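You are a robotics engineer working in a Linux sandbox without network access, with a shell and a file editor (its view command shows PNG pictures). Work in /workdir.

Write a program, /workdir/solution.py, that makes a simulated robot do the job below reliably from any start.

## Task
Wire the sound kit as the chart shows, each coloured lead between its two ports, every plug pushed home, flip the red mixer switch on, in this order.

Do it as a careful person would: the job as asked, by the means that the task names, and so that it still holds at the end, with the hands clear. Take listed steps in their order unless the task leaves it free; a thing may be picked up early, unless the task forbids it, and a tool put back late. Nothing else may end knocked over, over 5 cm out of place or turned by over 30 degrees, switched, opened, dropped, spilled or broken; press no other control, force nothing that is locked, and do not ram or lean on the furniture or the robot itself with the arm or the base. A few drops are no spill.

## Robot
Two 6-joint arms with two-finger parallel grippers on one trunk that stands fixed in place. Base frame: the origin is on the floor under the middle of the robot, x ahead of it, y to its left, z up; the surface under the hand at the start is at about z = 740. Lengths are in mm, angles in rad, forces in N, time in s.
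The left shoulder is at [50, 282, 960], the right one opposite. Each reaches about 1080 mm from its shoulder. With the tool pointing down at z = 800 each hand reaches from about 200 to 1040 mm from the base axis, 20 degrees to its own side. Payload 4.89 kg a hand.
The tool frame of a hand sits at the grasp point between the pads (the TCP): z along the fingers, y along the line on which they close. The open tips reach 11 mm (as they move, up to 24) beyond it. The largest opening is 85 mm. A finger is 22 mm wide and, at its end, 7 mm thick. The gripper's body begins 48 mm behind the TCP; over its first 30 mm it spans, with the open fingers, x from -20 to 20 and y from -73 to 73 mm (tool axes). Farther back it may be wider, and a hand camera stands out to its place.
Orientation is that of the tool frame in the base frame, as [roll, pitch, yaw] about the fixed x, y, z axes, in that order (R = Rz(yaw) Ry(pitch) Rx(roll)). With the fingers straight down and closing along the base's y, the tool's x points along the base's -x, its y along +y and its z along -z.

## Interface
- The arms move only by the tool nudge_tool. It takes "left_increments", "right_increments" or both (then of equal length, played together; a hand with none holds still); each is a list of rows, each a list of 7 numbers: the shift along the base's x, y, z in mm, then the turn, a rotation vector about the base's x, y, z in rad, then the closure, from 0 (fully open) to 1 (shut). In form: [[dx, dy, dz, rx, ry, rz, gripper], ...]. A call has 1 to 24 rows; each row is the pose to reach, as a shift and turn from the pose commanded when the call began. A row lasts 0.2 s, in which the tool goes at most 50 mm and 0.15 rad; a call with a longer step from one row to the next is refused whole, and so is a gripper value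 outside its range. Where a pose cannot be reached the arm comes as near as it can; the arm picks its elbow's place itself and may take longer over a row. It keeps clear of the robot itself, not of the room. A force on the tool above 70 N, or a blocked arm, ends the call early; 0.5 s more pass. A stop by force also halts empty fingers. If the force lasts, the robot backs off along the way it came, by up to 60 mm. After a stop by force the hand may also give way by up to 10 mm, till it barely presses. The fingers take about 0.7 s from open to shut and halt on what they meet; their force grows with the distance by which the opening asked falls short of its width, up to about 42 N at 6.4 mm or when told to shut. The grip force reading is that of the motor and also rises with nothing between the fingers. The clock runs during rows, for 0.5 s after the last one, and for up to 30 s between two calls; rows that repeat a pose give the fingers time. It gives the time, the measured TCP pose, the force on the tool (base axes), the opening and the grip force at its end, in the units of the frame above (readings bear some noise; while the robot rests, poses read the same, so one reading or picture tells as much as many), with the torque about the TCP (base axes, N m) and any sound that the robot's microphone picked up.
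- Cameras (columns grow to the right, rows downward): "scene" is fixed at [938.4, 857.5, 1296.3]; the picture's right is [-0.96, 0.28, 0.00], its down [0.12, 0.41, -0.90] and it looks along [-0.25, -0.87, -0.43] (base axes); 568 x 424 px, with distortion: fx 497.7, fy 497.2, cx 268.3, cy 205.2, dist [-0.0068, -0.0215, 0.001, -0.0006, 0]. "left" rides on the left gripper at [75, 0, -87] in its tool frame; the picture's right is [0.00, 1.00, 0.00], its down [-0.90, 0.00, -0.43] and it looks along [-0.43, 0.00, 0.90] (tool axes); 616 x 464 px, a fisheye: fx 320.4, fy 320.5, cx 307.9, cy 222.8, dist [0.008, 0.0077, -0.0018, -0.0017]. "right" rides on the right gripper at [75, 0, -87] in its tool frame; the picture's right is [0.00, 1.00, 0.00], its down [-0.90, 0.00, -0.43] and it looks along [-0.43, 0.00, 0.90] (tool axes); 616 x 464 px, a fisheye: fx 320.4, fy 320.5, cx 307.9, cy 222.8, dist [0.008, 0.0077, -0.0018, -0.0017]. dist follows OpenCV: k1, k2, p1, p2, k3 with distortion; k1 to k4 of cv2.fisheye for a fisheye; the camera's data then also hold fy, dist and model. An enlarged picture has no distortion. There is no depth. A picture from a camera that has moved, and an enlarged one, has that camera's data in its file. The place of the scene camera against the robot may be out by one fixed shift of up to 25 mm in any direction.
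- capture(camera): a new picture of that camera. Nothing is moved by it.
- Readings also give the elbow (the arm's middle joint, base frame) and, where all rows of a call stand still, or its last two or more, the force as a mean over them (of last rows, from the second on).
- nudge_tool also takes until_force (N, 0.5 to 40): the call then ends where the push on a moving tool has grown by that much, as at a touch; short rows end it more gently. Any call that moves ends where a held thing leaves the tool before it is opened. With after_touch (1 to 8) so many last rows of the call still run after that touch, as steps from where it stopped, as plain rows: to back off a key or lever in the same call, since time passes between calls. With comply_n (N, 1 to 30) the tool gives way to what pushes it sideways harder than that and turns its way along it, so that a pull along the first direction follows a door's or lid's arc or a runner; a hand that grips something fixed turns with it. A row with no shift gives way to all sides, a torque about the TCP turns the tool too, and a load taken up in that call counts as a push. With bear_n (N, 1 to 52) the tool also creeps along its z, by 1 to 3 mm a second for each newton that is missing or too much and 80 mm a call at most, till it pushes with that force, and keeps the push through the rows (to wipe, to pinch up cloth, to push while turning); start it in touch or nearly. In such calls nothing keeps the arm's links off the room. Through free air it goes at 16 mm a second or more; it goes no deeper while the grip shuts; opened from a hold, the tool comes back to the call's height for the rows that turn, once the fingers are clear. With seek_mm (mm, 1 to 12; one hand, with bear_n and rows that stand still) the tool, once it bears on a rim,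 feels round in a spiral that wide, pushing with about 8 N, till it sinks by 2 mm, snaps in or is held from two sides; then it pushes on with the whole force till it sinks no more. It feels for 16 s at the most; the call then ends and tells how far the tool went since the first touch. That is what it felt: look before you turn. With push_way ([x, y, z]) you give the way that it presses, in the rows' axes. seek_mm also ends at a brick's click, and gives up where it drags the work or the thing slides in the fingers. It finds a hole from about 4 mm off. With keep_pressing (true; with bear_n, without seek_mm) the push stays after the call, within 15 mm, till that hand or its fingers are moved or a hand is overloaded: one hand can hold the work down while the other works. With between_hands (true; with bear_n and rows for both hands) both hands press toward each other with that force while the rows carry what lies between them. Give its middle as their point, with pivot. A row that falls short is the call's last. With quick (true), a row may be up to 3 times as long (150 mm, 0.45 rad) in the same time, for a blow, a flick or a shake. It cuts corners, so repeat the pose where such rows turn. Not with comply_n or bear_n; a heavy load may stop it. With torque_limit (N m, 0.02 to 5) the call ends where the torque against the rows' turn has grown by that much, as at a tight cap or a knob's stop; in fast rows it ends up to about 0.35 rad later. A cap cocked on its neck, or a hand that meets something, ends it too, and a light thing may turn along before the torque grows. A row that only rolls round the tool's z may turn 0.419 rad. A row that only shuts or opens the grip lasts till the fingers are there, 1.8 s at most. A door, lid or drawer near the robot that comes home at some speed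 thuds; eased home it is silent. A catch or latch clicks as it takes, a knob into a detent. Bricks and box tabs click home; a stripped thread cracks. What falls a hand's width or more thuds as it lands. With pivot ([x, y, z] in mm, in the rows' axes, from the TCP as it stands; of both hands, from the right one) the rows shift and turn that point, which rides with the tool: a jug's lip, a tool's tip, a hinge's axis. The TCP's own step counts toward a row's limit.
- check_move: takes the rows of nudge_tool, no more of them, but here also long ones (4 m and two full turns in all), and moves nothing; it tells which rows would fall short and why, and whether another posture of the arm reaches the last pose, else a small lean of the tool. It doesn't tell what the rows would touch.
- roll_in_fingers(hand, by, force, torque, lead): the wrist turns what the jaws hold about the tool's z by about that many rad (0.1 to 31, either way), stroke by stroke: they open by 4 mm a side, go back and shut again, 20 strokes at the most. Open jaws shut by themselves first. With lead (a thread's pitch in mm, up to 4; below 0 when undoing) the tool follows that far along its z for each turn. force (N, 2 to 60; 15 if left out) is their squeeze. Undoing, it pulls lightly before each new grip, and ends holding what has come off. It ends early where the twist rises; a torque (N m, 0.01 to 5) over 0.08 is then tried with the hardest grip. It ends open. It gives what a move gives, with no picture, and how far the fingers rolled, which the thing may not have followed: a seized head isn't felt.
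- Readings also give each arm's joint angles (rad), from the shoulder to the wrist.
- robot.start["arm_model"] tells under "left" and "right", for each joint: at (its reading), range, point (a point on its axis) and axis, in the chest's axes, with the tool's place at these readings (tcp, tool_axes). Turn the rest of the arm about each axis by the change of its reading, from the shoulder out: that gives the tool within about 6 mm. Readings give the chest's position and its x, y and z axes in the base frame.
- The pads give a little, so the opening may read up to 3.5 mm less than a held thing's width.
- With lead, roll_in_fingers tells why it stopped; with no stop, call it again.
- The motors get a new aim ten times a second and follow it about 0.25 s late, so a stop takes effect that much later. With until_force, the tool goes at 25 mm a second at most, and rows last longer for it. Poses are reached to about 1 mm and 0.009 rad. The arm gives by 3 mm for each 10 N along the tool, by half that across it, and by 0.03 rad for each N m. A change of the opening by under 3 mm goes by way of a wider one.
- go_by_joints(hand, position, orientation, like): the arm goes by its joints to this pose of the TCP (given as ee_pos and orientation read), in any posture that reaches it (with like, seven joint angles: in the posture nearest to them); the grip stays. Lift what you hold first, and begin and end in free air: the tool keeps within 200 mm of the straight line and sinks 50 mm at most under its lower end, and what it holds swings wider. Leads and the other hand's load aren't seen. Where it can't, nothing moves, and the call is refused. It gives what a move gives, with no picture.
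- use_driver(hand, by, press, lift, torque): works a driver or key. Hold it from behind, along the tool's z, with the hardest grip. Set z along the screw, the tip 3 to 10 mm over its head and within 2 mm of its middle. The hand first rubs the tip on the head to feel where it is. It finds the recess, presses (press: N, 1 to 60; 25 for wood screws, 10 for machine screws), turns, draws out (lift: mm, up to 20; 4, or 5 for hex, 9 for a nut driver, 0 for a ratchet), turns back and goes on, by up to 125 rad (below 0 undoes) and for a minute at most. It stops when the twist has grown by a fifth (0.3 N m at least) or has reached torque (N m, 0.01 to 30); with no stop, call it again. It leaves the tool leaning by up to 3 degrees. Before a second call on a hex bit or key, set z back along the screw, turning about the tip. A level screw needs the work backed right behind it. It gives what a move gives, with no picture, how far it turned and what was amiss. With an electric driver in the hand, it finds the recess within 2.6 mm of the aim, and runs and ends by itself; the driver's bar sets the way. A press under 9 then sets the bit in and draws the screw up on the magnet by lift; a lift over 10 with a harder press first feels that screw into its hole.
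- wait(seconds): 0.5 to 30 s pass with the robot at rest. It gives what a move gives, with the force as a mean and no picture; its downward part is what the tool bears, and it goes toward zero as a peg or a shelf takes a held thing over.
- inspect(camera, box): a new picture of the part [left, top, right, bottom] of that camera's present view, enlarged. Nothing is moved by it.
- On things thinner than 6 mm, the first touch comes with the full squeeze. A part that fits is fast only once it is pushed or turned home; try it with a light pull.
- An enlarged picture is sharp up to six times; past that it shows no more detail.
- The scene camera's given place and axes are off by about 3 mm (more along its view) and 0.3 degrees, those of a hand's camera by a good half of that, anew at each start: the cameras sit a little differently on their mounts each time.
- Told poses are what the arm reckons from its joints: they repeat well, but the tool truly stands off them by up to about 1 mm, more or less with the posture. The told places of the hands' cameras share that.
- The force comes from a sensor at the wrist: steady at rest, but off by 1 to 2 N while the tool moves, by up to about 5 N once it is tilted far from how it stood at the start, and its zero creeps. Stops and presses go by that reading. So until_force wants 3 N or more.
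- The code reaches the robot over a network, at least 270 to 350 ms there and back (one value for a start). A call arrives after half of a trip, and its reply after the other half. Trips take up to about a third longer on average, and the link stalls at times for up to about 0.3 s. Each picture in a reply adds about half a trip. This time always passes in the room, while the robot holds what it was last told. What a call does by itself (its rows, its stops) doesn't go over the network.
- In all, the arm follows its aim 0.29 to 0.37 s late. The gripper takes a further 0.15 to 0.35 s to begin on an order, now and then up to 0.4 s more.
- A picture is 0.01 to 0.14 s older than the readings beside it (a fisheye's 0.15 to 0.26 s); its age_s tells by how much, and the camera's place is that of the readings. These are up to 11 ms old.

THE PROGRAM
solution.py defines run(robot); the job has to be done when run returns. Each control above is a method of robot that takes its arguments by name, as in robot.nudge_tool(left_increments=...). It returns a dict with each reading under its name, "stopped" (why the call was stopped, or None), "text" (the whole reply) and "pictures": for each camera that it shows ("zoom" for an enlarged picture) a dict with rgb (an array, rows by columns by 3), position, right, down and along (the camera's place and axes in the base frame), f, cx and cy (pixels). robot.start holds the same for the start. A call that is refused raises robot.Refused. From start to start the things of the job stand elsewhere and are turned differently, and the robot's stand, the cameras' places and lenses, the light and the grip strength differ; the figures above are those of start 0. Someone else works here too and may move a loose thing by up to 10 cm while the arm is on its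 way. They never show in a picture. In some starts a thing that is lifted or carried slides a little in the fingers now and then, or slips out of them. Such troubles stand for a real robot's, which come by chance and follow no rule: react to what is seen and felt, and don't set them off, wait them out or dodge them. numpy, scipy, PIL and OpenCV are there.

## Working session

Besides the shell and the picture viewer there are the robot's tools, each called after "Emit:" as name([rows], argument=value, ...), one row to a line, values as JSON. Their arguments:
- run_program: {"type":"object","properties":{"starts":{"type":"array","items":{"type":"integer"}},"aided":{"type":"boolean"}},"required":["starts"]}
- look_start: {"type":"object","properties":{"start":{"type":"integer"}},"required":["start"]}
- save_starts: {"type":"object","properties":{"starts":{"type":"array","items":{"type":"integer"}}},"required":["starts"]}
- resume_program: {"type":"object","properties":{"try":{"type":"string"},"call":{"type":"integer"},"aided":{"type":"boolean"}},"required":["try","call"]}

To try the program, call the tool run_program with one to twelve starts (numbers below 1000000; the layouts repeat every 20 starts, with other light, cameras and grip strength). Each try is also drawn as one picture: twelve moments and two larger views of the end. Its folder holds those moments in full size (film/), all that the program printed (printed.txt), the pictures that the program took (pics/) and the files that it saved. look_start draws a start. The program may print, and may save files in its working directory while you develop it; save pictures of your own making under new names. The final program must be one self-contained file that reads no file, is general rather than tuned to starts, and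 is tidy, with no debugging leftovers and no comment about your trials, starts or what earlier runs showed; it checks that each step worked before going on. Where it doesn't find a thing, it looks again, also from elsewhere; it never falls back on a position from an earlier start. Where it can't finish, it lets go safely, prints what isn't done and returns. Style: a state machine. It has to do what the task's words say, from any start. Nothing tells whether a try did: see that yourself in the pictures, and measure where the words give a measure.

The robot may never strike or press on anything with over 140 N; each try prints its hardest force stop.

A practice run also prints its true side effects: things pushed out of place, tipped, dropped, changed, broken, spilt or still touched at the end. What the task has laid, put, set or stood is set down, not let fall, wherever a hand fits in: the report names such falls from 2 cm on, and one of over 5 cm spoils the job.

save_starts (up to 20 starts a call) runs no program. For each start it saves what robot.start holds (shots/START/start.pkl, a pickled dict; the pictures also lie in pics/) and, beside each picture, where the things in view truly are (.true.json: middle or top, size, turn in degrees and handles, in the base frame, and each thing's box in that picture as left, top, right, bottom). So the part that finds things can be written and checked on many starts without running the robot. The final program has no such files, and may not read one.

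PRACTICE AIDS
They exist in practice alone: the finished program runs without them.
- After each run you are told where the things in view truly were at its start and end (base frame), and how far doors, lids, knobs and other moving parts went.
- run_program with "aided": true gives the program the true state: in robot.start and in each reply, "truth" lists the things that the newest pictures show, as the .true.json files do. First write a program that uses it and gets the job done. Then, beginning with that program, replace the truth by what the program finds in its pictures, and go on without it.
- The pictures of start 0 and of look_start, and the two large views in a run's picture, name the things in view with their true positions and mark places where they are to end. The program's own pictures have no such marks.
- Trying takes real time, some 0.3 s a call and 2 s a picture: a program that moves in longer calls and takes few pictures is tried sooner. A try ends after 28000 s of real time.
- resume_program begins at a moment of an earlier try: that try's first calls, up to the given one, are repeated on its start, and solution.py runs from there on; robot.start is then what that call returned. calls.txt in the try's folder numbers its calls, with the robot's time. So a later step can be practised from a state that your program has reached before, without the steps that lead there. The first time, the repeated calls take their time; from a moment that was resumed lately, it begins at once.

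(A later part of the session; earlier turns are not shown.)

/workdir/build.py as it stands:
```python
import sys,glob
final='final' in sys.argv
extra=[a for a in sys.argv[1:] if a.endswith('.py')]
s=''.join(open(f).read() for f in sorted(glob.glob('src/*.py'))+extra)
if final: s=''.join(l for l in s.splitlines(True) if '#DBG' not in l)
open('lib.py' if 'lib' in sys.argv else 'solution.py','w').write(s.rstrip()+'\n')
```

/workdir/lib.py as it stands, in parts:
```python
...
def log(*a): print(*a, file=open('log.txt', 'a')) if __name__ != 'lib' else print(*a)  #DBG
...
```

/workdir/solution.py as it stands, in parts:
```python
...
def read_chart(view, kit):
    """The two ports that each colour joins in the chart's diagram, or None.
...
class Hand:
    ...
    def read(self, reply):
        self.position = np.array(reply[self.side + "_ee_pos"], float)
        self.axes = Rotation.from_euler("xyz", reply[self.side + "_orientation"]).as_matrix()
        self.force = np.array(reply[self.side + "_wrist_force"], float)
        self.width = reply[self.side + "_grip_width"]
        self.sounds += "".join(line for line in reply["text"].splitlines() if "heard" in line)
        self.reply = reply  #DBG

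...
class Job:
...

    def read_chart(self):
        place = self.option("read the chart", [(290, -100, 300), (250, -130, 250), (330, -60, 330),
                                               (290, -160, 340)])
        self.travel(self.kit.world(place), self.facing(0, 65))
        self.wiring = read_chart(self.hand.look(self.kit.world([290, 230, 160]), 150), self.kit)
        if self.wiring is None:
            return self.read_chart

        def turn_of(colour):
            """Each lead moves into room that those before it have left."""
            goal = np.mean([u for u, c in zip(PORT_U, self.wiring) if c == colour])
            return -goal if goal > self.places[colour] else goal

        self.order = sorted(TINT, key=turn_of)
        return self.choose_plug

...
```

View /workdir/tmp/ends0.png

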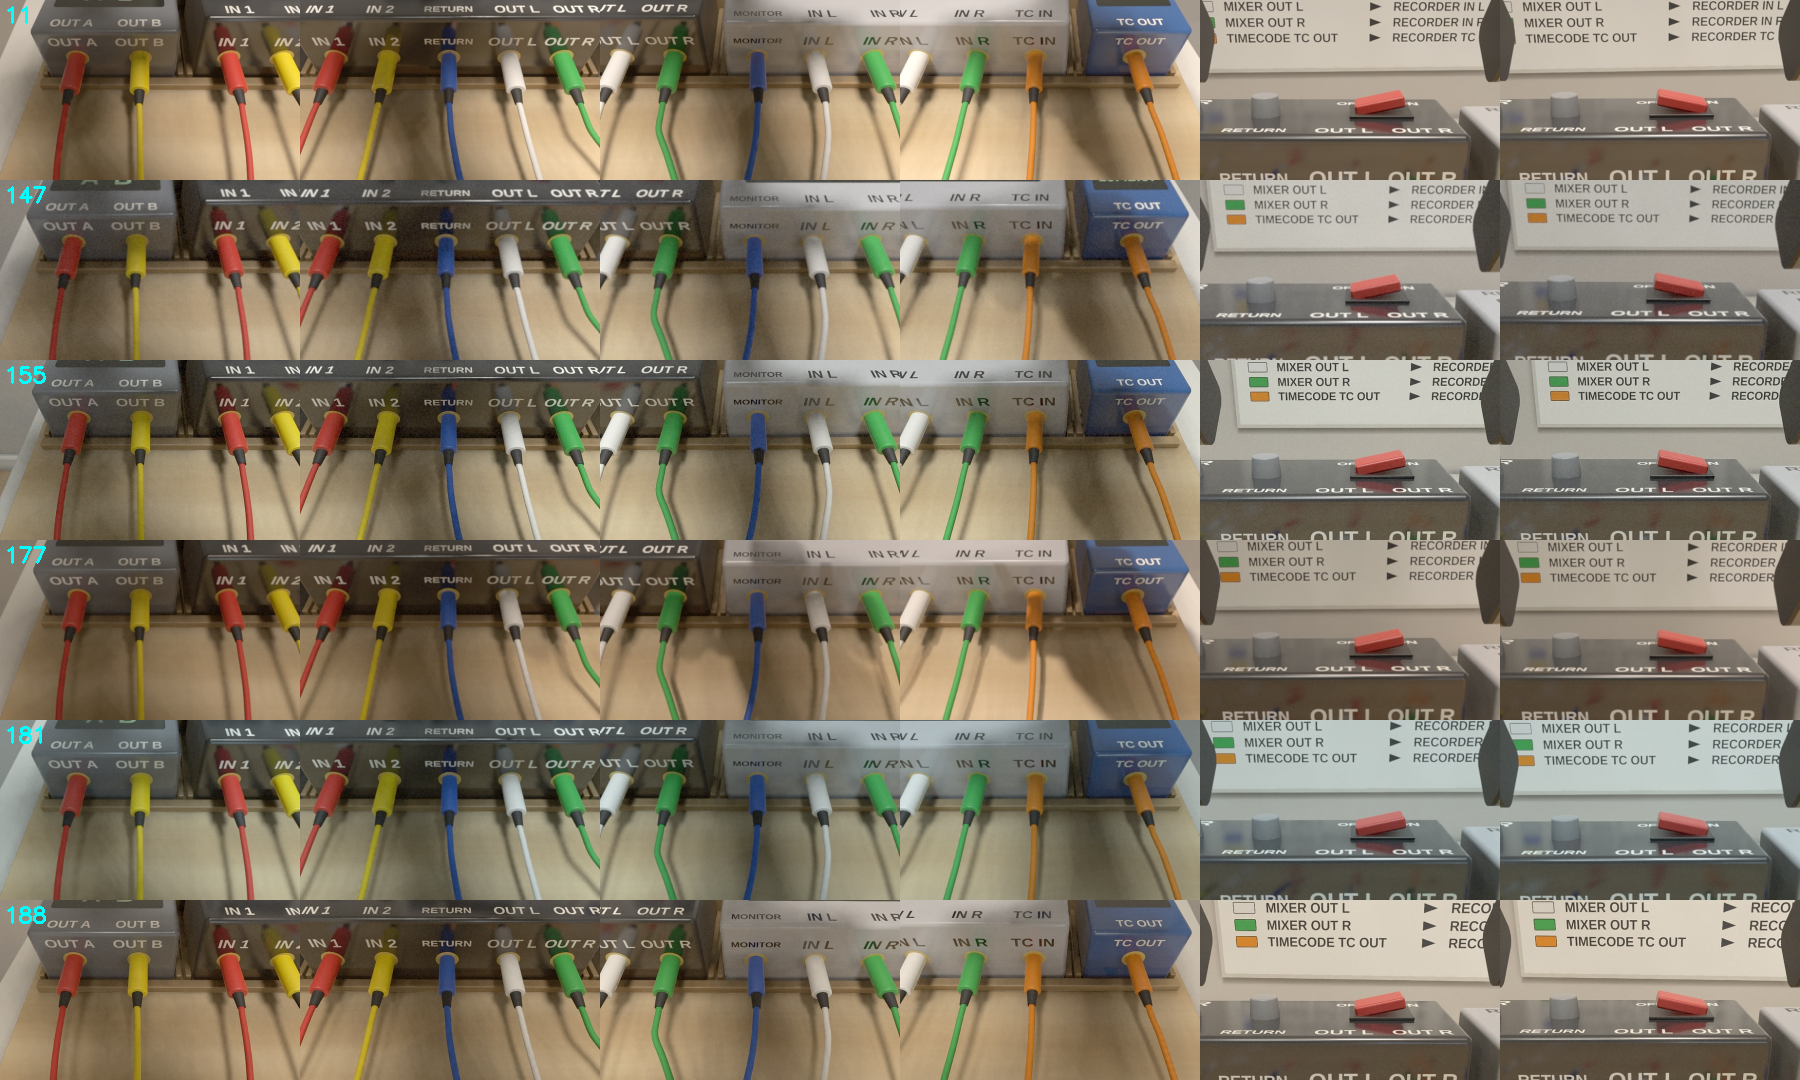

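```bash
cd /workdir && cat tmp/faults.py
```

```text
# practice harness: injects faults to exercise the recovery states
SEED = 5
KINDS = ['drop', 'slide', 'miss3', 'miss7', 'early', 'moved', 'drop', 'drop', 'moved', None, None, None]
class Faulty(Job):
    def __init__(self, robot):
        super().__init__(robot)
        self.rng = np.random.default_rng(int(abs(robot.start['left_ee_pos'][0]) * 1000) + SEED)
        self.plan = dict(enumerate(self.rng.permutation(np.array(KINDS, object))))
    def fault(self, *kinds):
        kind = self.plan.get(self.port)
        if kind in kinds:
            del self.plan[self.port]; log('  FAULT', kind, self.port)
            return kind
    def carry(self):
        hand, rng = self.hand, self.rng
        kind = self.fault('drop', 'slide', 'moved')
        if kind == 'slide':
            self.held = self.held.out_of(hand.tool()).shifted(rng.uniform(-7, 7), rng.uniform(-0.2, 0.2)).into(hand.tool())
        if kind == 'drop':
            send, frac = hand.send, rng.uniform(0.25, 0.95)
            def cut(poses, **o):
                hand.send = send
                send(poses[:max(2, int(len(poses) * frac))], **o)
                hand.reply['stopped'] = 'injected'
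                hand.grip(30); hand.grip(0); hand.reply['stopped'] = 'injected'
                return False
            hand.send = cut
        if kind == 'moved':
            state = super().carry()
            u = np.clip(self.kit.local(self.plug.front)[0] + rng.uniform(-70, 70), -10, 600)
            hand.move(hand.aim + 25 * UP, (self.kit.world([u, rng.uniform(-150, -90), 75]), self.facing(rng.uniform(-70, 70))), step=20, until_force=4)
            return self.lay_down
        return super().carry()
    def enter_port(self):
        kind = self.fault('miss3', 'miss7')
        if kind:
            a = self.rng.uniform(0, 6.28)
            self.held.front = self.held.front + int(kind[-1]) * (np.cos(a) * self.kit.axes[0] + np.sin(a) * UP) @ self.hand.axes
        return super().enter_port()
    def push_home(self):
        if self.fault('early'):
            self.hand.move(self.hand.aim + self.kit.axes[1] * self.rng.uniform(0, self.plug.pin - 13), step=3)
            self.let_go()
            return self.check_plug
        return super().push_home()
def run(robot):
    job = Faulty(robot)
    try: job.run()
    finally: pickle.dump(PICS, open('out.pkl', 'wb')); pickle.dump({k: (v.origin, v.axes) if k == 'kit' and v else v for k, v in dict(kit=job.kit, ports=job.ports, mount=job.hand.mount_error, wood=job.hand.wood, wiring=job.wiring, order=job.order).items()}, open('state.pkl', 'wb'))
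```

```bash
cd /workdir && python3 build.py final && cp solution.py tmp/final_v9.py && python3 - <<'E'
s=open('tmp/faults.py').read().replace('SEED = 5','SEED = 11')
s=s.replace('''    def carry(self):''','''    def read_chart(self):
        state = super().read_chart()
        self.places.update(white=630, green=20, yellow=560)
        return state
    def carry(self):''',1)
open('tmp/faults2.py','w').write(s)
E
python3 build.py tmp/faults2.py && tail -50 solution.py | head -20
```

```text
class Faulty(Job):
    def __init__(self, robot):
        super().__init__(robot)
        self.rng = np.random.default_rng(int(abs(robot.start['left_ee_pos'][0]) * 1000) + SEED)
        self.plan = dict(enumerate(self.rng.permutation(np.array(KINDS, object))))
    def fault(self, *kinds):
        kind = self.plan.get(self.port)
        if kind in kinds:
            del self.plan[self.port]; log('  FAULT', kind, self.port)
            return kind
    def read_chart(self):
        state = super().read_chart()
        self.places.update(white=630, green=20, yellow=560)
        return state
    def carry(self):
        hand, rng = self.hand, self.rng
        kind = self.fault('drop', 'slide', 'moved')
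        if kind == 'slide':
            self.held = self.held.out_of(hand.tool()).shifted(rng.uniform(-7, 7), rng.uniform(-0.2, 0.2)).into(hand.tool())
        if kind == 'drop':
```

Emit:
run_program(starts=[252,50002,145,205,223,143], aided=true)

```text
start 252: the program ran to its end; ended at 1443 s after 594 calls; force stops 0; side effects: none; picture: runs/040_start252/film.png
truly, at the start (base frame, mm): red lead middle [694.0, 110.0, 752.0]; red plug middle [794.0, 50.0, 756.0], turned -134.0 degrees; red plug middle [759.0, 13.0, 756.0], turned -134.0 degrees; yellow lead middle [849.0, 272.0, 752.0]; yellow plug middle [949.0, 212.0, 756.0], turned -134.0 degrees; yellow plug middle [914.0, 175.0, 756.0], turned -134.0 degrees; blue lead middle [539.0, -51.0, 752.0]; blue plug middle [634.0, -106.0, 755.0], turned -134.0 degrees; blue plug middle [598.0, -144.0, 755.0], turned -134.0 degrees; white lead middle [772.0, 191.0, 752.0]; white plug middle [872.0, 131.0, 756.0], turned -134.0 degrees; white plug middle [836.0, 94.0, 756.0], turned -134.0 degrees; green lead middle [462.0, -133.0, 752.0]; green plug middle [562.0, -192.0, 756.0], turned -134.0 degrees; green plug middle [526.0, -230.0, 756.0], turned -134.0 degrees; orange lead middle [617.0, 29.0, 752.0]
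truly, at the end (base frame, mm): red lead middle [867.0, 190.0, 767.0]; red plug middle [990.0, 158.0, 781.0], turned -134.0 degrees; red plug middle [907.0, 71.0, 781.0], turned -134.0 degrees; yellow lead middle [835.0, 157.0, 765.0]; yellow plug middle [956.0, 122.0, 781.0], turned -134.0 degrees; yellow plug middle [878.0, 41.0, 781.0], turned -134.0 degrees; blue lead middle [723.0, 19.0, 772.0]; blue plug middle [731.0, -101.0, 781.0], turned -133.0 degrees; blue plug middle [839.0, 11.0, 781.0], turned -133.0 degrees; white lead middle [681.0, -10.0, 764.0]; white plug middle [811.0, -29.0, 781.0], turned -134.0 degrees; white plug middle [705.0, -140.0, 781.0], turned -134.0 degrees; green lead middle [641.0, -69.0, 768.0]; green plug middle [783.0, -59.0, 781.0], turned -134.0 degrees; green plug middle [673.0, -173.0, 781.0], turned -133.0 degrees; orange lead middle [585.0, -144.0, 760.0]
All plugs are home and the mixer is on.

start 50002: the program ran to its end; ended at 1133 s after 507 calls; force stops 0; side effects: none; picture: runs/040_start50002/film.png
truly, at the start (base frame, mm): red lead middle [676.0, 145.0, 752.0]; red plug middle [770.0, 77.0, 756.0], turned -139.0 degrees; red plug middle [731.0, 43.0, 756.0], turned -139.0 degrees; yellow lead middle [845.0, 293.0, 752.0]; yellow plug middle [939.0, 224.0, 756.0], turned -139.0 degrees; yellow plug middle [900.0, 190.0, 756.0], turned -139.0 degrees; blue lead middle [507.0, -2.0, 752.0]; blue plug middle [596.0, -65.0, 755.0], turned -139.0 degrees; blue plug middle [557.0, -99.0, 755.0], turned -139.0 degrees; white lead middle [761.0, 219.0, 752.0]; white plug middle [855.0, 150.0, 756.0], turned -139.0 degrees; white plug middle [816.0, 116.0, 756.0], turned -139.0 degrees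; green lead middle [423.0, -76.0, 752.0]; green plug middle [517.0, -144.0, 756.0], turned -139.0 degrees; green plug middle [478.0, -178.0, 756.0], turned -139.0 degrees; orange lead middle [592.0, 72.0, 752.0]
truly, at the end (base frame, mm): red lead middle [868.0, 217.0, 768.0]; red plug middle [975.0, 166.0, 781.0], turned -139.0 degrees; red plug middle [884.0, 87.0, 781.0], turned -139.0 degrees; yellow lead middle [822.0, 180.0, 768.0]; yellow plug middle [853.0, 60.0, 781.0], turned 41.0 degrees; yellow plug middle [937.0, 133.0, 781.0], turned 41.0 degrees; blue lead middle [686.0, 58.0, 766.0]; blue plug middle [811.0, 34.0, 781.0], turned -139.0 degrees; blue plug middle [694.0, -69.0, 781.0], turned -139.0 degrees; white lead middle [654.0, 28.0, 764.0]; white plug middle [780.0, -4.0, 781.0], turned -139.0 degrees; white plug middle [664.0, -105.0, 781.0], turned -139.0 degrees; green lead middle [612.0, -9.0, 768.0]; green plug middle [749.0, -31.0, 781.0], turned -139.0 degrees; green plug middle [629.0, -135.0, 781.0], turned -139.0 degrees; orange lead middle [487.0, -112.0, 764.0]
All plugs are home and the mixer is on.

start 145: the program ran to its end; ended at 1309 s after 554 calls; force stops 0; side effects: none; picture: runs/040_start145/film.png
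truly, at the start (base frame, mm): red lead middle [648.0, 178.0, 752.0]; red plug middle [747.0, 116.0, 756.0], turned -134.0 degrees; red plug middle [711.0, 79.0, 756.0], turned -134.0 degrees; yellow lead middle [805.0, 338.0, 752.0]; yellow plug middle [904.0, 277.0, 756.0], turned -134.0 degrees; yellow plug middle [868.0, 240.0, 756.0], turned -134.0 degrees; blue lead middle [491.0, 17.0, 752.0]; blue plug middle [585.0, -38.0, 755.0], turned -134.0 degrees; blue plug middle [549.0, -75.0, 755.0], turned -134.0 degrees; white lead middle [727.0, 257.0, 752.0]; white plug middle [826.0, 197.0, 756.0], turned -134.0 degrees; white plug middle [789.0, 159.0, 756.0], turned -134.0 degrees; green lead middle [414.0, -63.0, 752.0]; green plug middle [513.0, -124.0, 756.0], turned -134.0 degrees; green plug middle [476.0, -161.0, 756.0], turned -134.0 degrees; orange lead middle [570.0, 97.0, 752.0]
truly, at the end (base frame, mm): red lead middle [823.0, 257.0, 766.0]; red plug middle [944.0, 221.0, 781.0], turned -134.0 degrees; red plug middle [860.0, 136.0, 781.0], turned -134.0 degrees; yellow lead middle [791.0, 224.0, 765.0]; yellow plug middle [909.0, 186.0, 781.0], turned -134.0 degrees; yellow plug middle [831.0, 106.0, 781.0], turned -135.0 degrees; blue lead middle [665.0, 91.0, 766.0]; blue plug middle [792.0, 77.0, 781.0], turned -134.0 degrees; blue plug middle [683.0, -35.0, 781.0], turned -135.0 degrees; white lead middle [635.0, 59.0, 764.0]; white plug middle [764.0, 37.0, 781.0], turned -134.0 degrees; white plug middle [656.0, -73.0, 781.0], turned -135.0 degrees; green lead middle [601.0, 24.0, 766.0]; green plug middle [734.0, 7.0, 781.0], turned -134.0 degrees; green plug middle [624.0, -106.0, 781.0], turned -134.0 degrees; orange lead middle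 [486.0, -87.0, 765.0]
All plugs are home and the mixer is on.

start 205: the program ran to its end; ended at 1230 s after 553 calls; force stops 0; side effects: none; picture: runs/040_start205/film.png
truly, at the start (base frame, mm): red lead middle [648.0, 178.0, 752.0]; red plug middle [747.0, 116.0, 756.0], turned -134.0 degrees; red plug middle [711.0, 79.0, 756.0], turned -134.0 degrees; yellow lead middle [805.0, 338.0, 752.0]; yellow plug middle [904.0, 277.0, 756.0], turned -134.0 degrees; yellow plug middle [868.0, 240.0, 756.0], turned -134.0 degrees; blue lead middle [491.0, 17.0, 752.0]; blue plug middle [585.0, -38.0, 755.0], turned -134.0 degrees; blue plug middle [549.0, -75.0, 755.0], turned -134.0 degrees; white lead middle [727.0, 257.0, 752.0]; white plug middle [826.0, 197.0, 756.0], turned -134.0 degrees; white plug middle [789.0, 159.0, 756.0], turned -134.0 degrees; green lead middle [414.0, -63.0, 752.0]; green plug middle [513.0, -124.0, 756.0], turned -134.0 degrees; green plug middle [476.0, -161.0, 756.0], turned -134.0 degrees; orange lead middle [570.0, 97.0, 752.0]
truly, at the end (base frame, mm): red lead middle [829.0, 262.0, 767.0]; red plug middle [944.0, 222.0, 781.0], turned -134.0 degrees; red plug middle [860.0, 136.0, 781.0], turned -134.0 degrees; yellow lead middle [792.0, 225.0, 765.0]; yellow plug middle [910.0, 187.0, 781.0], turned -134.0 degrees; yellow plug middle [831.0, 106.0, 781.0], turned -135.0 degrees; blue lead middle [666.0, 92.0, 766.0]; blue plug middle [792.0, 78.0, 781.0], turned -134.0 degrees; blue plug middle [683.0, -34.0, 781.0], turned -135.0 degrees; white lead middle [635.0, 59.0, 764.0]; white plug middle [764.0, 38.0, 781.0], turned -134.0 degrees; white plug middle [656.0, -72.0, 781.0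], turned -135.0 degrees; green lead middle [614.0, -3.0, 766.0]; green plug middle [735.0, 8.0, 781.0], turned -134.0 degrees; green plug middle [624.0, -105.0, 781.0], turned -136.0 degrees; orange lead middle [486.0, -86.0, 764.0]
All plugs are home and the mixer is on.

start 223: the program ran to its end; ended at 1247 s after 556 calls; force stops 0; side effects: none; picture: runs/040_start223/film.png
truly, at the start (base frame, mm): red lead middle [722.0, 254.0, 752.0]; red plug middle [817.0, 186.0, 756.0], turned -138.0 degrees; red plug middle [778.0, 151.0, 756.0], turned -138.0 degrees; yellow lead middle [889.0, 402.0, 752.0]; yellow plug middle [984.0, 335.0, 756.0], turned -138.0 degrees; yellow plug middle [946.0, 300.0, 756.0], turned -138.0 degrees; blue lead middle [555.0, 105.0, 752.0]; blue plug middle [645.0, 43.0, 755.0], turned -138.0 degrees; blue plug middle [606.0, 8.0, 755.0], turned -138.0 degrees; white lead middle [806.0, 328.0, 752.0]; white plug middle [901.0, 260.0, 756.0], turned -138.0 degrees; white plug middle [862.0, 226.0, 756.0], turned -138.0 degrees; green lead middle [472.0, 30.0, 752.0]; green plug middle [566.0, -38.0, 756.0], turned -138.0 degrees; green plug middle [528.0, -72.0, 756.0], turned -138.0 degrees; orange lead middle [639.0, 179.0, 752.0]
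truly, at the end (base frame, mm): red lead middle [924.0, 311.0, 765.0]; red plug middle [1040.0, 262.0, 781.0], turned -140.0 degrees; red plug middle [947.0, 186.0, 781.0], turned -140.0 degrees; yellow lead middle [887.0, 280.0, 765.0]; yellow plug middle [1001.0, 230.0, 781.0], turned -140.0 degrees; yellow plug middle [915.0, 159.0, 781.0], turned -141.0 degrees; blue lead middle [752.0, 164.0, 765.0]; blue plug middle [872.0, 134.0, 781.0], turned -140.0 degrees; blue plug middle [752.0, 35.0, 781.0], turned -141.0 degrees; white lead middle [714.0, 133.0, 764.0]; white plug middle [841.0, 98.0, 781.0], turned -140.0 degrees; white plug middle [722.0, 0.0, 781.0], turned -141.0 degrees; green lead middle [671.0, 96.0, 768.0]; green plug middle [808.0, 71.0, 781.0], turned -140.0 degrees; green plug middle [686.0, -30.0, 781.0], turned -140.0 degrees; orange lead middle [547.0, 1.0, 764.0]
All plugs are home and the mixer is on.

start 143: the program ran to its end; ended at 1294 s after 558 calls; force stops 0; side effects: none; picture: runs/040_start143/film.png
truly, at the start (base frame, mm): red lead middle [722.0, 254.0, 752.0]; red plug middle [817.0, 186.0, 756.0], turned -138.0 degrees; red plug middle [778.0, 151.0, 756.0], turned -138.0 degrees; yellow lead middle [889.0, 402.0, 752.0]; yellow plug middle [984.0, 335.0, 756.0], turned -138.0 degrees; yellow plug middle [946.0, 300.0, 756.0], turned -138.0 degrees; blue lead middle [555.0, 105.0, 752.0]; blue plug middle [645.0, 43.0, 755.0], turned -138.0 degrees; blue plug middle [606.0, 8.0, 755.0], turned -138.0 degrees; white lead middle [806.0, 328.0, 752.0]; white plug middle [901.0, 260.0, 756.0], turned -138.0 degrees; white plug middle [862.0, 226.0, 756.0], turned -138.0 degrees; green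 lead middle [472.0, 30.0, 752.0]; green plug middle [566.0, -38.0, 756.0], turned -138.0 degrees; green plug middle [528.0, -72.0, 756.0], turned -138.0 degrees; orange lead middle [639.0, 179.0, 752.0]
truly, at the end (base frame, mm): red lead middle [901.0, 320.0, 770.0]; red plug middle [1022.0, 278.0, 781.0], turned -138.0 degrees; red plug middle [933.0, 198.0, 781.0], turned -138.0 degrees; yellow lead middle [885.0, 291.0, 775.0]; yellow plug middle [902.0, 170.0, 781.0], turned -139.0 degrees; yellow plug middle [985.0, 244.0, 781.0], turned 41.0 degrees; blue lead middle [735.0, 166.0, 765.0]; blue plug middle [860.0, 144.0, 781.0], turned -138.0 degrees; blue plug middle [743.0, 40.0, 781.0], turned -139.0 degrees; white lead middle [746.0, 137.0, 778.0]; white plug middle [829.0, 107.0, 781.0], turned -138.0 degrees; white plug middle [714.0, 3.0, 781.0], turned -139.0 degrees; green lead middle [664.0, 102.0, 767.0]; green plug middle [799.0, 78.0, 781.0], turned -138.0 degrees; green plug middle [680.0, -27.0, 781.0], turned -138.0 degrees; orange lead middle [543.0, 1.0, 766.0]
All plugs are home and the mixer is on.
```

```bash
cd /workdir && for d in runs/040_*; do echo == $d; grep -n -E "kit moved|REFUSED|STOP s|  STOP|blocked|aside|seek" $d/log.txt | grep -v "kit moved [0-3]\.[0-9]$" | cut -c1-170; done; grep -n -E "kit moved" runs/040_start223/log.txt
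```

```text
== runs/040_start143
118:  seek 16.5 [ -1.9 -11.   -2.6] [ 0.3 -2.   0.5] stopped in row 3 (left hand): it sank and bears again, or is held from two sides; the commanded pose is now the measu
151:  seek 23.6 [ 0.2 -5.5  1.7] [-0.2 -2.3  0.8] stopped in row 3 (left hand): it sank and bears again, or is held from two sides; the commanded pose is now the measured
366:  seek 10.9 [ 1.8 -2.1  2.1] [ 1.1 -2.6 -0.4] stopped in row 3 (left hand): it sank and bears again, or is held from two sides; the commanded pose is now the measured
== runs/040_start145
468:  seek 3.3 [ -5.4 -26.5   3. ] [-0.  -6.7 -4.3] None
== runs/040_start205
136:  seek 19.8 [ 2.3 -9.9  3.3] [ 1.2 -0.9  0.1] stopped in row 3 (left hand): it sank and bears again, or is held from two sides; the commanded pose is now the measured
347:  seek 3.8 [ -6.1 -10.   -1.6] [ 3.7 -5.2 -2. ] None
453:1122 pull_aside 9 146 483
454:  aside [-21. -21.   0.]
== runs/040_start223
157:  blocked [-0.6 -0.1  3.4] [ -0.6 -12.4   6.5]
159:380 pull_aside 5 56 172
160:  aside [-30.  -0.   0.]
268:  seek 5.3 [ -2.5 -24.4  -4. ] [ 2.7 -8.4 -4. ] None
== runs/040_start252
89:  seek 13.5 [0.1 1.3 1.1] [-1.1 -0.9  0.3] stopped in row 3 (left hand): it sank and bears again, or is held from two sides; the commanded pose is now the measured one
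252:  seek 31.1 [5.2 3.6 4.9] [ 0.4 -2.3 -0.1] stopped in row 3 (left hand): it sank and bears again, or is held from two sides; the commanded pose is now the measured on
371:  seek 10.8 [-0.8 -3.1  2.1] [-3.8 -9.   2.6] None
404:1091 pull_aside 6 133 422
405:  aside [-21. -21.   0.]
439:  blocked [-1.4  1.3  4.3] [ 0.4 -2.8 12.2]
441:1194 pull_aside 9 145 464
442:  aside [30. -0.  0.]
484:1335 pull_aside 9 162 521
485:  aside [-21. -21.   0.]
== runs/040_start50002
421:  seek 18.4 [ 2.  -9.4 -5.2] [-0.4 -0.8 -0.3] stopped in row 3 (left hand): it sank and bears again, or is held from two sides; the commanded pose is now the measured
29:  kit moved 0.8
90:  kit moved 0.5
98:  kit moved 0.6
105:  kit moved 0.4
148:  kit moved 2.0
165:  kit moved 1.9
192:  kit moved 2.1
196:  kit moved 2.2
200:  kit moved 1.8
204:  kit moved 2.5
221:  kit moved 2.5
```

```bash
cd /workdir && sed -n 218,330p runs/040_start223/log.txt | cut -c1-190 | grep -v "spot "; echo; grep -E "ring \[|gap " runs/040_start223/log.txt | tail -28
```

```text
515 lay_down 3 76 234
519 follow_kit 3 76 236
  match 16 8
  kit moved 2.5
522 choose_plug 3 77 238
525 measure_plug 3 78 240
  lying #80 yellow [ 55.6 -61.4   7. ] yaw 4.7 pitch 0.6 share 0.82 | err [-1.4  0.  -0.5] tilt 90
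535 grasp 3 81 246
  plan (0, 27.0) hits 0 direct 0
  grip 13.9 [-0.4 -0.2  1. ]
544 carry 3 81 249
  carried 0 13.9 [-0.3  0.   0.9] True
553 line_up 3 81 250
  held #81 yellow [160.8 -61.7  32.1] yaw -0.3 pitch 0.6 share 0.96 | err [-2.1  0.8 -0.4] tilt 90
  slid [-1.3  1.2  0.3] -0.5
  ring [-0.   0.2  0. ]
  caught 81 0.0
553 enter_port 3 82 251
  entry True 9.0 [ -0.2 -21.    0.4] [ 1.4 -0.4  0.4]
561 push_home 3 82 253
  push -0.3 [ 2.2 -9.4  2.2] 
  push 1.7 [ 2.1 -9.5  1.7] heard: snap
  push 1.8 [  2.9 -10.8   1.6] heard: snap
  push 2.4 [  3.4 -15.6   2. ] heard: snap
574 check_plug 3 82 260
  gap #82 yellow -0.2 share 1.00 ring [-0.3  1.2  0. ]
576 choose_plug 3 83 262
578 measure_plug 1 84 264
  LAG [-8.1  2.2 20.6]
  lying #86 yellow [-13.6 -63.9   7.2] yaw -35.1 pitch 0.6 share 0.86 | err [-1.6  0.  -0.3] tilt 90
589 grasp 1 87 270
  plan (0, 27.0) hits 0 direct 0
  grip 13.9 [-0.2 -0.5  1.4]
599 carry 1 87 273
  carried 28 13.9 [-0.4 -0.3  1.1] True
606 line_up 1 87 274
  held #87 yellow [ 48.7 -62.6  32. ] yaw -0.6 pitch 0.1 share 0.96 | err [-1.6 -0.1 -0.4] tilt 90
  slid [-1.3  0.5  0. ] 0.1
  ring [-0.  0.  0.]
  caught 87 0.0
606 enter_port 1 88 275
  FAULT miss7 1
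  entry False 1.9 [  0.  -28.1   0.3] [ 0.6 -0.5  0.5]
  seek 5.3 [ -2.5 -24.4  -4. ] [ 2.7 -8.4 -4. ] None
630 push_home 1 88 278
  push -2.4 [ -0.6 -21.6  -2.1] 
  push -2.2 [  0.6 -23.8  -1.5] 
635 lay_down 1 88 280
  LAG [ 2.5 -1.9  3.3]
  LAG [ 1.8 -1.3  3.9]
645 follow_kit 1 88 284
  match 13 7
650 choose_plug 1 89 287
653 measure_plug 1 90 289
  lying #92 yellow [ 42.8 -54.    6.7] yaw -19.6 pitch 0.2 share 0.79 | err [-1.8 -0.3 -0.7] tilt 90
663 grasp 1 93 295
  plan (0, 27.0) hits 0 direct 0
  grip 13.9 [-1.  -0.4  1.2]
673 carry 1 93 298
  carried 0 13.9 [-0.3 -0.4  0.9] True
678 line_up 1 93 299
  held #93 yellow [ 48.6 -61.8  32.4] yaw -0.6 pitch 0.4 share 1.00 | err [-1.6  0.6 -1. ] tilt 90
  slid [-1.3  1.1  0.3] -0.3
  ring [-3.6 23.3  0. ]
  caught 93 0.0
678 enter_port 1 94 300
  entry True 9.1 [ -0.2 -20.8   0.1] [ 1.  -0.5  1. ]
686 push_home 1 94 302
  push -0.8 [  2.6 -12.5   0.9] 
  push 0.1 [  2.7 -13.    0.9] 
  push 1.5 [  2.6 -13.    0.9] heard: snap
  push 2.3 [  2.7 -14.7   1.2] heard: snap
699 check_plug 1 94 309
  gap #94 yellow -0.3 share 0.92 ring [-0.3  0.7  0. ]
701 choose_plug 1 95 311
704 measure_plug 0 96 313
  lying #98 red [206.8 -40.    6.7] yaw -1.2 pitch 0.8 share 0.96 | err [-2.3  0.7 -0.7] tilt 90
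715 grasp 0 99 319
  plan (0, 27.0) hits 0 direct 0
  grip 13.9 [-0.3 -0.5  1. ]
724 carry 0 99 322
  FAULT moved 0
  carried 0 13.9 [-0.7 -0.8  0.8] True
747 lay_down 0 99 324
754 follow_kit 0 99 327
  match 12 7
758 choose_plug 0 100 330
761 measure_plug 0 101 332
  lying #103 red [188.7 -65.3   7. ] yaw -9.8 pitch 0.5 share 0.67 | err [-1.9 -0.1 -0.5] tilt 90
771 grasp 0 104 338
  plan (0, 27.0) hits 0 direct 0
  grip 13.9 [-0.6 -0.5  0.9]
782 carry 0 104 341
  carried 0 13.7 [-0.7 -0.8  0.5] True
794 line_up 0 104 342

  ring [-0.  0.  0.]
  ring [-3.6 23.3  0. ]
  gap #94 yellow -0.3 share 0.92 ring [-0.3  0.7  0. ]
  ring [-3.9 25.8  0. ]
  gap #105 red -0.2 share 1.00 ring [0.1 0.2 0. ]
  ring [-3.6 21.6  0. ]
  gap #111 red -0.0 share 1.00 ring [-0.2  0.3  0. ]
  ring [-3.8 17.9  0. ]
  gap #123 blue -0.2 share 1.00 ring [-0.1  0.8  0. ]
  ring [-4.3 12.6  0. ]
  gap #129 blue -0.2 share 0.96 ring [-0.1  0.4  0. ]
  ring [-3.7 15.4  0. ]
  gap #145 green 0.0 share 1.00 ring [ 0.2 -0.   0. ]
  ring [-4.   9.6  0. ]
  gap #152 green -0.3 share 1.00 ring [ 0.  -0.2  0. ]
  gap #153 orange 0.2 share 0.88 ring [-2.7  4.1  0. ]
  gap #153 orange -0.7 share 0.68 ring [-3.6  7.1  0. ]
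  gap #153 green -0.3 share 0.88 ring [ 0.3 -0.1  0. ]
  gap #154 white 0.0 share 1.00 ring [-4.2 11.3  0. ]
  gap #154 blue 0.2 share 1.00 ring [0.  0.9 0. ]
  gap #154 green -0.0 share 0.93 ring [0.1 0.  0. ]
  gap #155 white -1.0 share 0.00 ring [11.8 -8.8  0. ]
  gap #156 white -0.1 share 1.00 ring [-3.4 17.4  0. ]
  gap #157 blue 0.3 share 0.96 ring [0.1 1.3 0. ]
  gap #157 yellow -6.1 share 0.43 ring [-4.9 -2.5  0. ]
  gap #158 red 0.3 share 1.00 ring [0.2 1.  0. ]
  gap #158 yellow 0.2 share 0.71 ring [0.  1.8 0. ]
  gap #158 red -0.1 share 1.00 ring [0.2 0.9 0. ]
```

```bash
cd /workdir && python3 - <<'E'
import glob,re,numpy as np
np.set_printoptions(precision=1,suppress=True,linewidth=200)
num=lambda s:[float(x) for x in re.findall(r'-?\d+\.?\d*',s)]
first=[];seeks=[];ent=[]
for f in sorted(glob.glob('runs/0[2-4]*/log.txt')):
    L=open(f).read().splitlines()
    for i,l in enumerate(L):
        w=l.split()
        if len(w)>1 and w[1]=='push_home' and i+1<len(L) and L[i+1].split()[0]=='push':
            v=num(L[i+1]); prev=L[i-1].split()[0]; 
            if prev=='entry': first.append((v[0],-v[2],-num(L[i-1])[5]))
        if w and w[0]=='seek':
            nxt=[x for x in L[i+1:i+14]]
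            ok=any('snap' in x for x in nxt[:next((k for k,x in enumerate(nxt) if x.split()[1:2] in (['check_plug'],['lay_down'])),len(nxt))])
            seeks.append((num(l)[0],ok,'sank' in l))
first=np.array(first); print(len(first)); 
for k,n in enumerate(['depth-pin after first push','force after first push','force at entry']): print(n,np.percentile(first[:,k],[0,1,10,50,90,99,100]))
print(sorted(seeks))
E
```

```text
712
depth-pin after first push [-2.  -0.8 -0.3  0.4  1.3  1.7  1.9]
force after first push [ 6.5  7.6  8.5  9.8 12.2 15.5 16.3]
force at entry [-1.4 -1.1 -0.1  1.3  4.1  5.8  6.3]
[(2.0, False, False), (2.4, False, False), (3.3, False, False), (3.3, False, False), (3.8, False, False), (5.3, False, False), (10.5, False, True), (10.7, True, True), (10.8, True, False), (10.9, True, True), (13.5, True, True), (14.1, True, True), (14.1, True, True), (14.4, True, True), (14.6, True, True), (15.0, True, True), (15.1, True, True), (16.5, False, True), (18.4, True, True), (19.8, True, True), (23.2, True, True), (23.6, True, True), (27.4, True, True), (27.9, True, True), (30.7, True, True), (31.1, True, True)]
```

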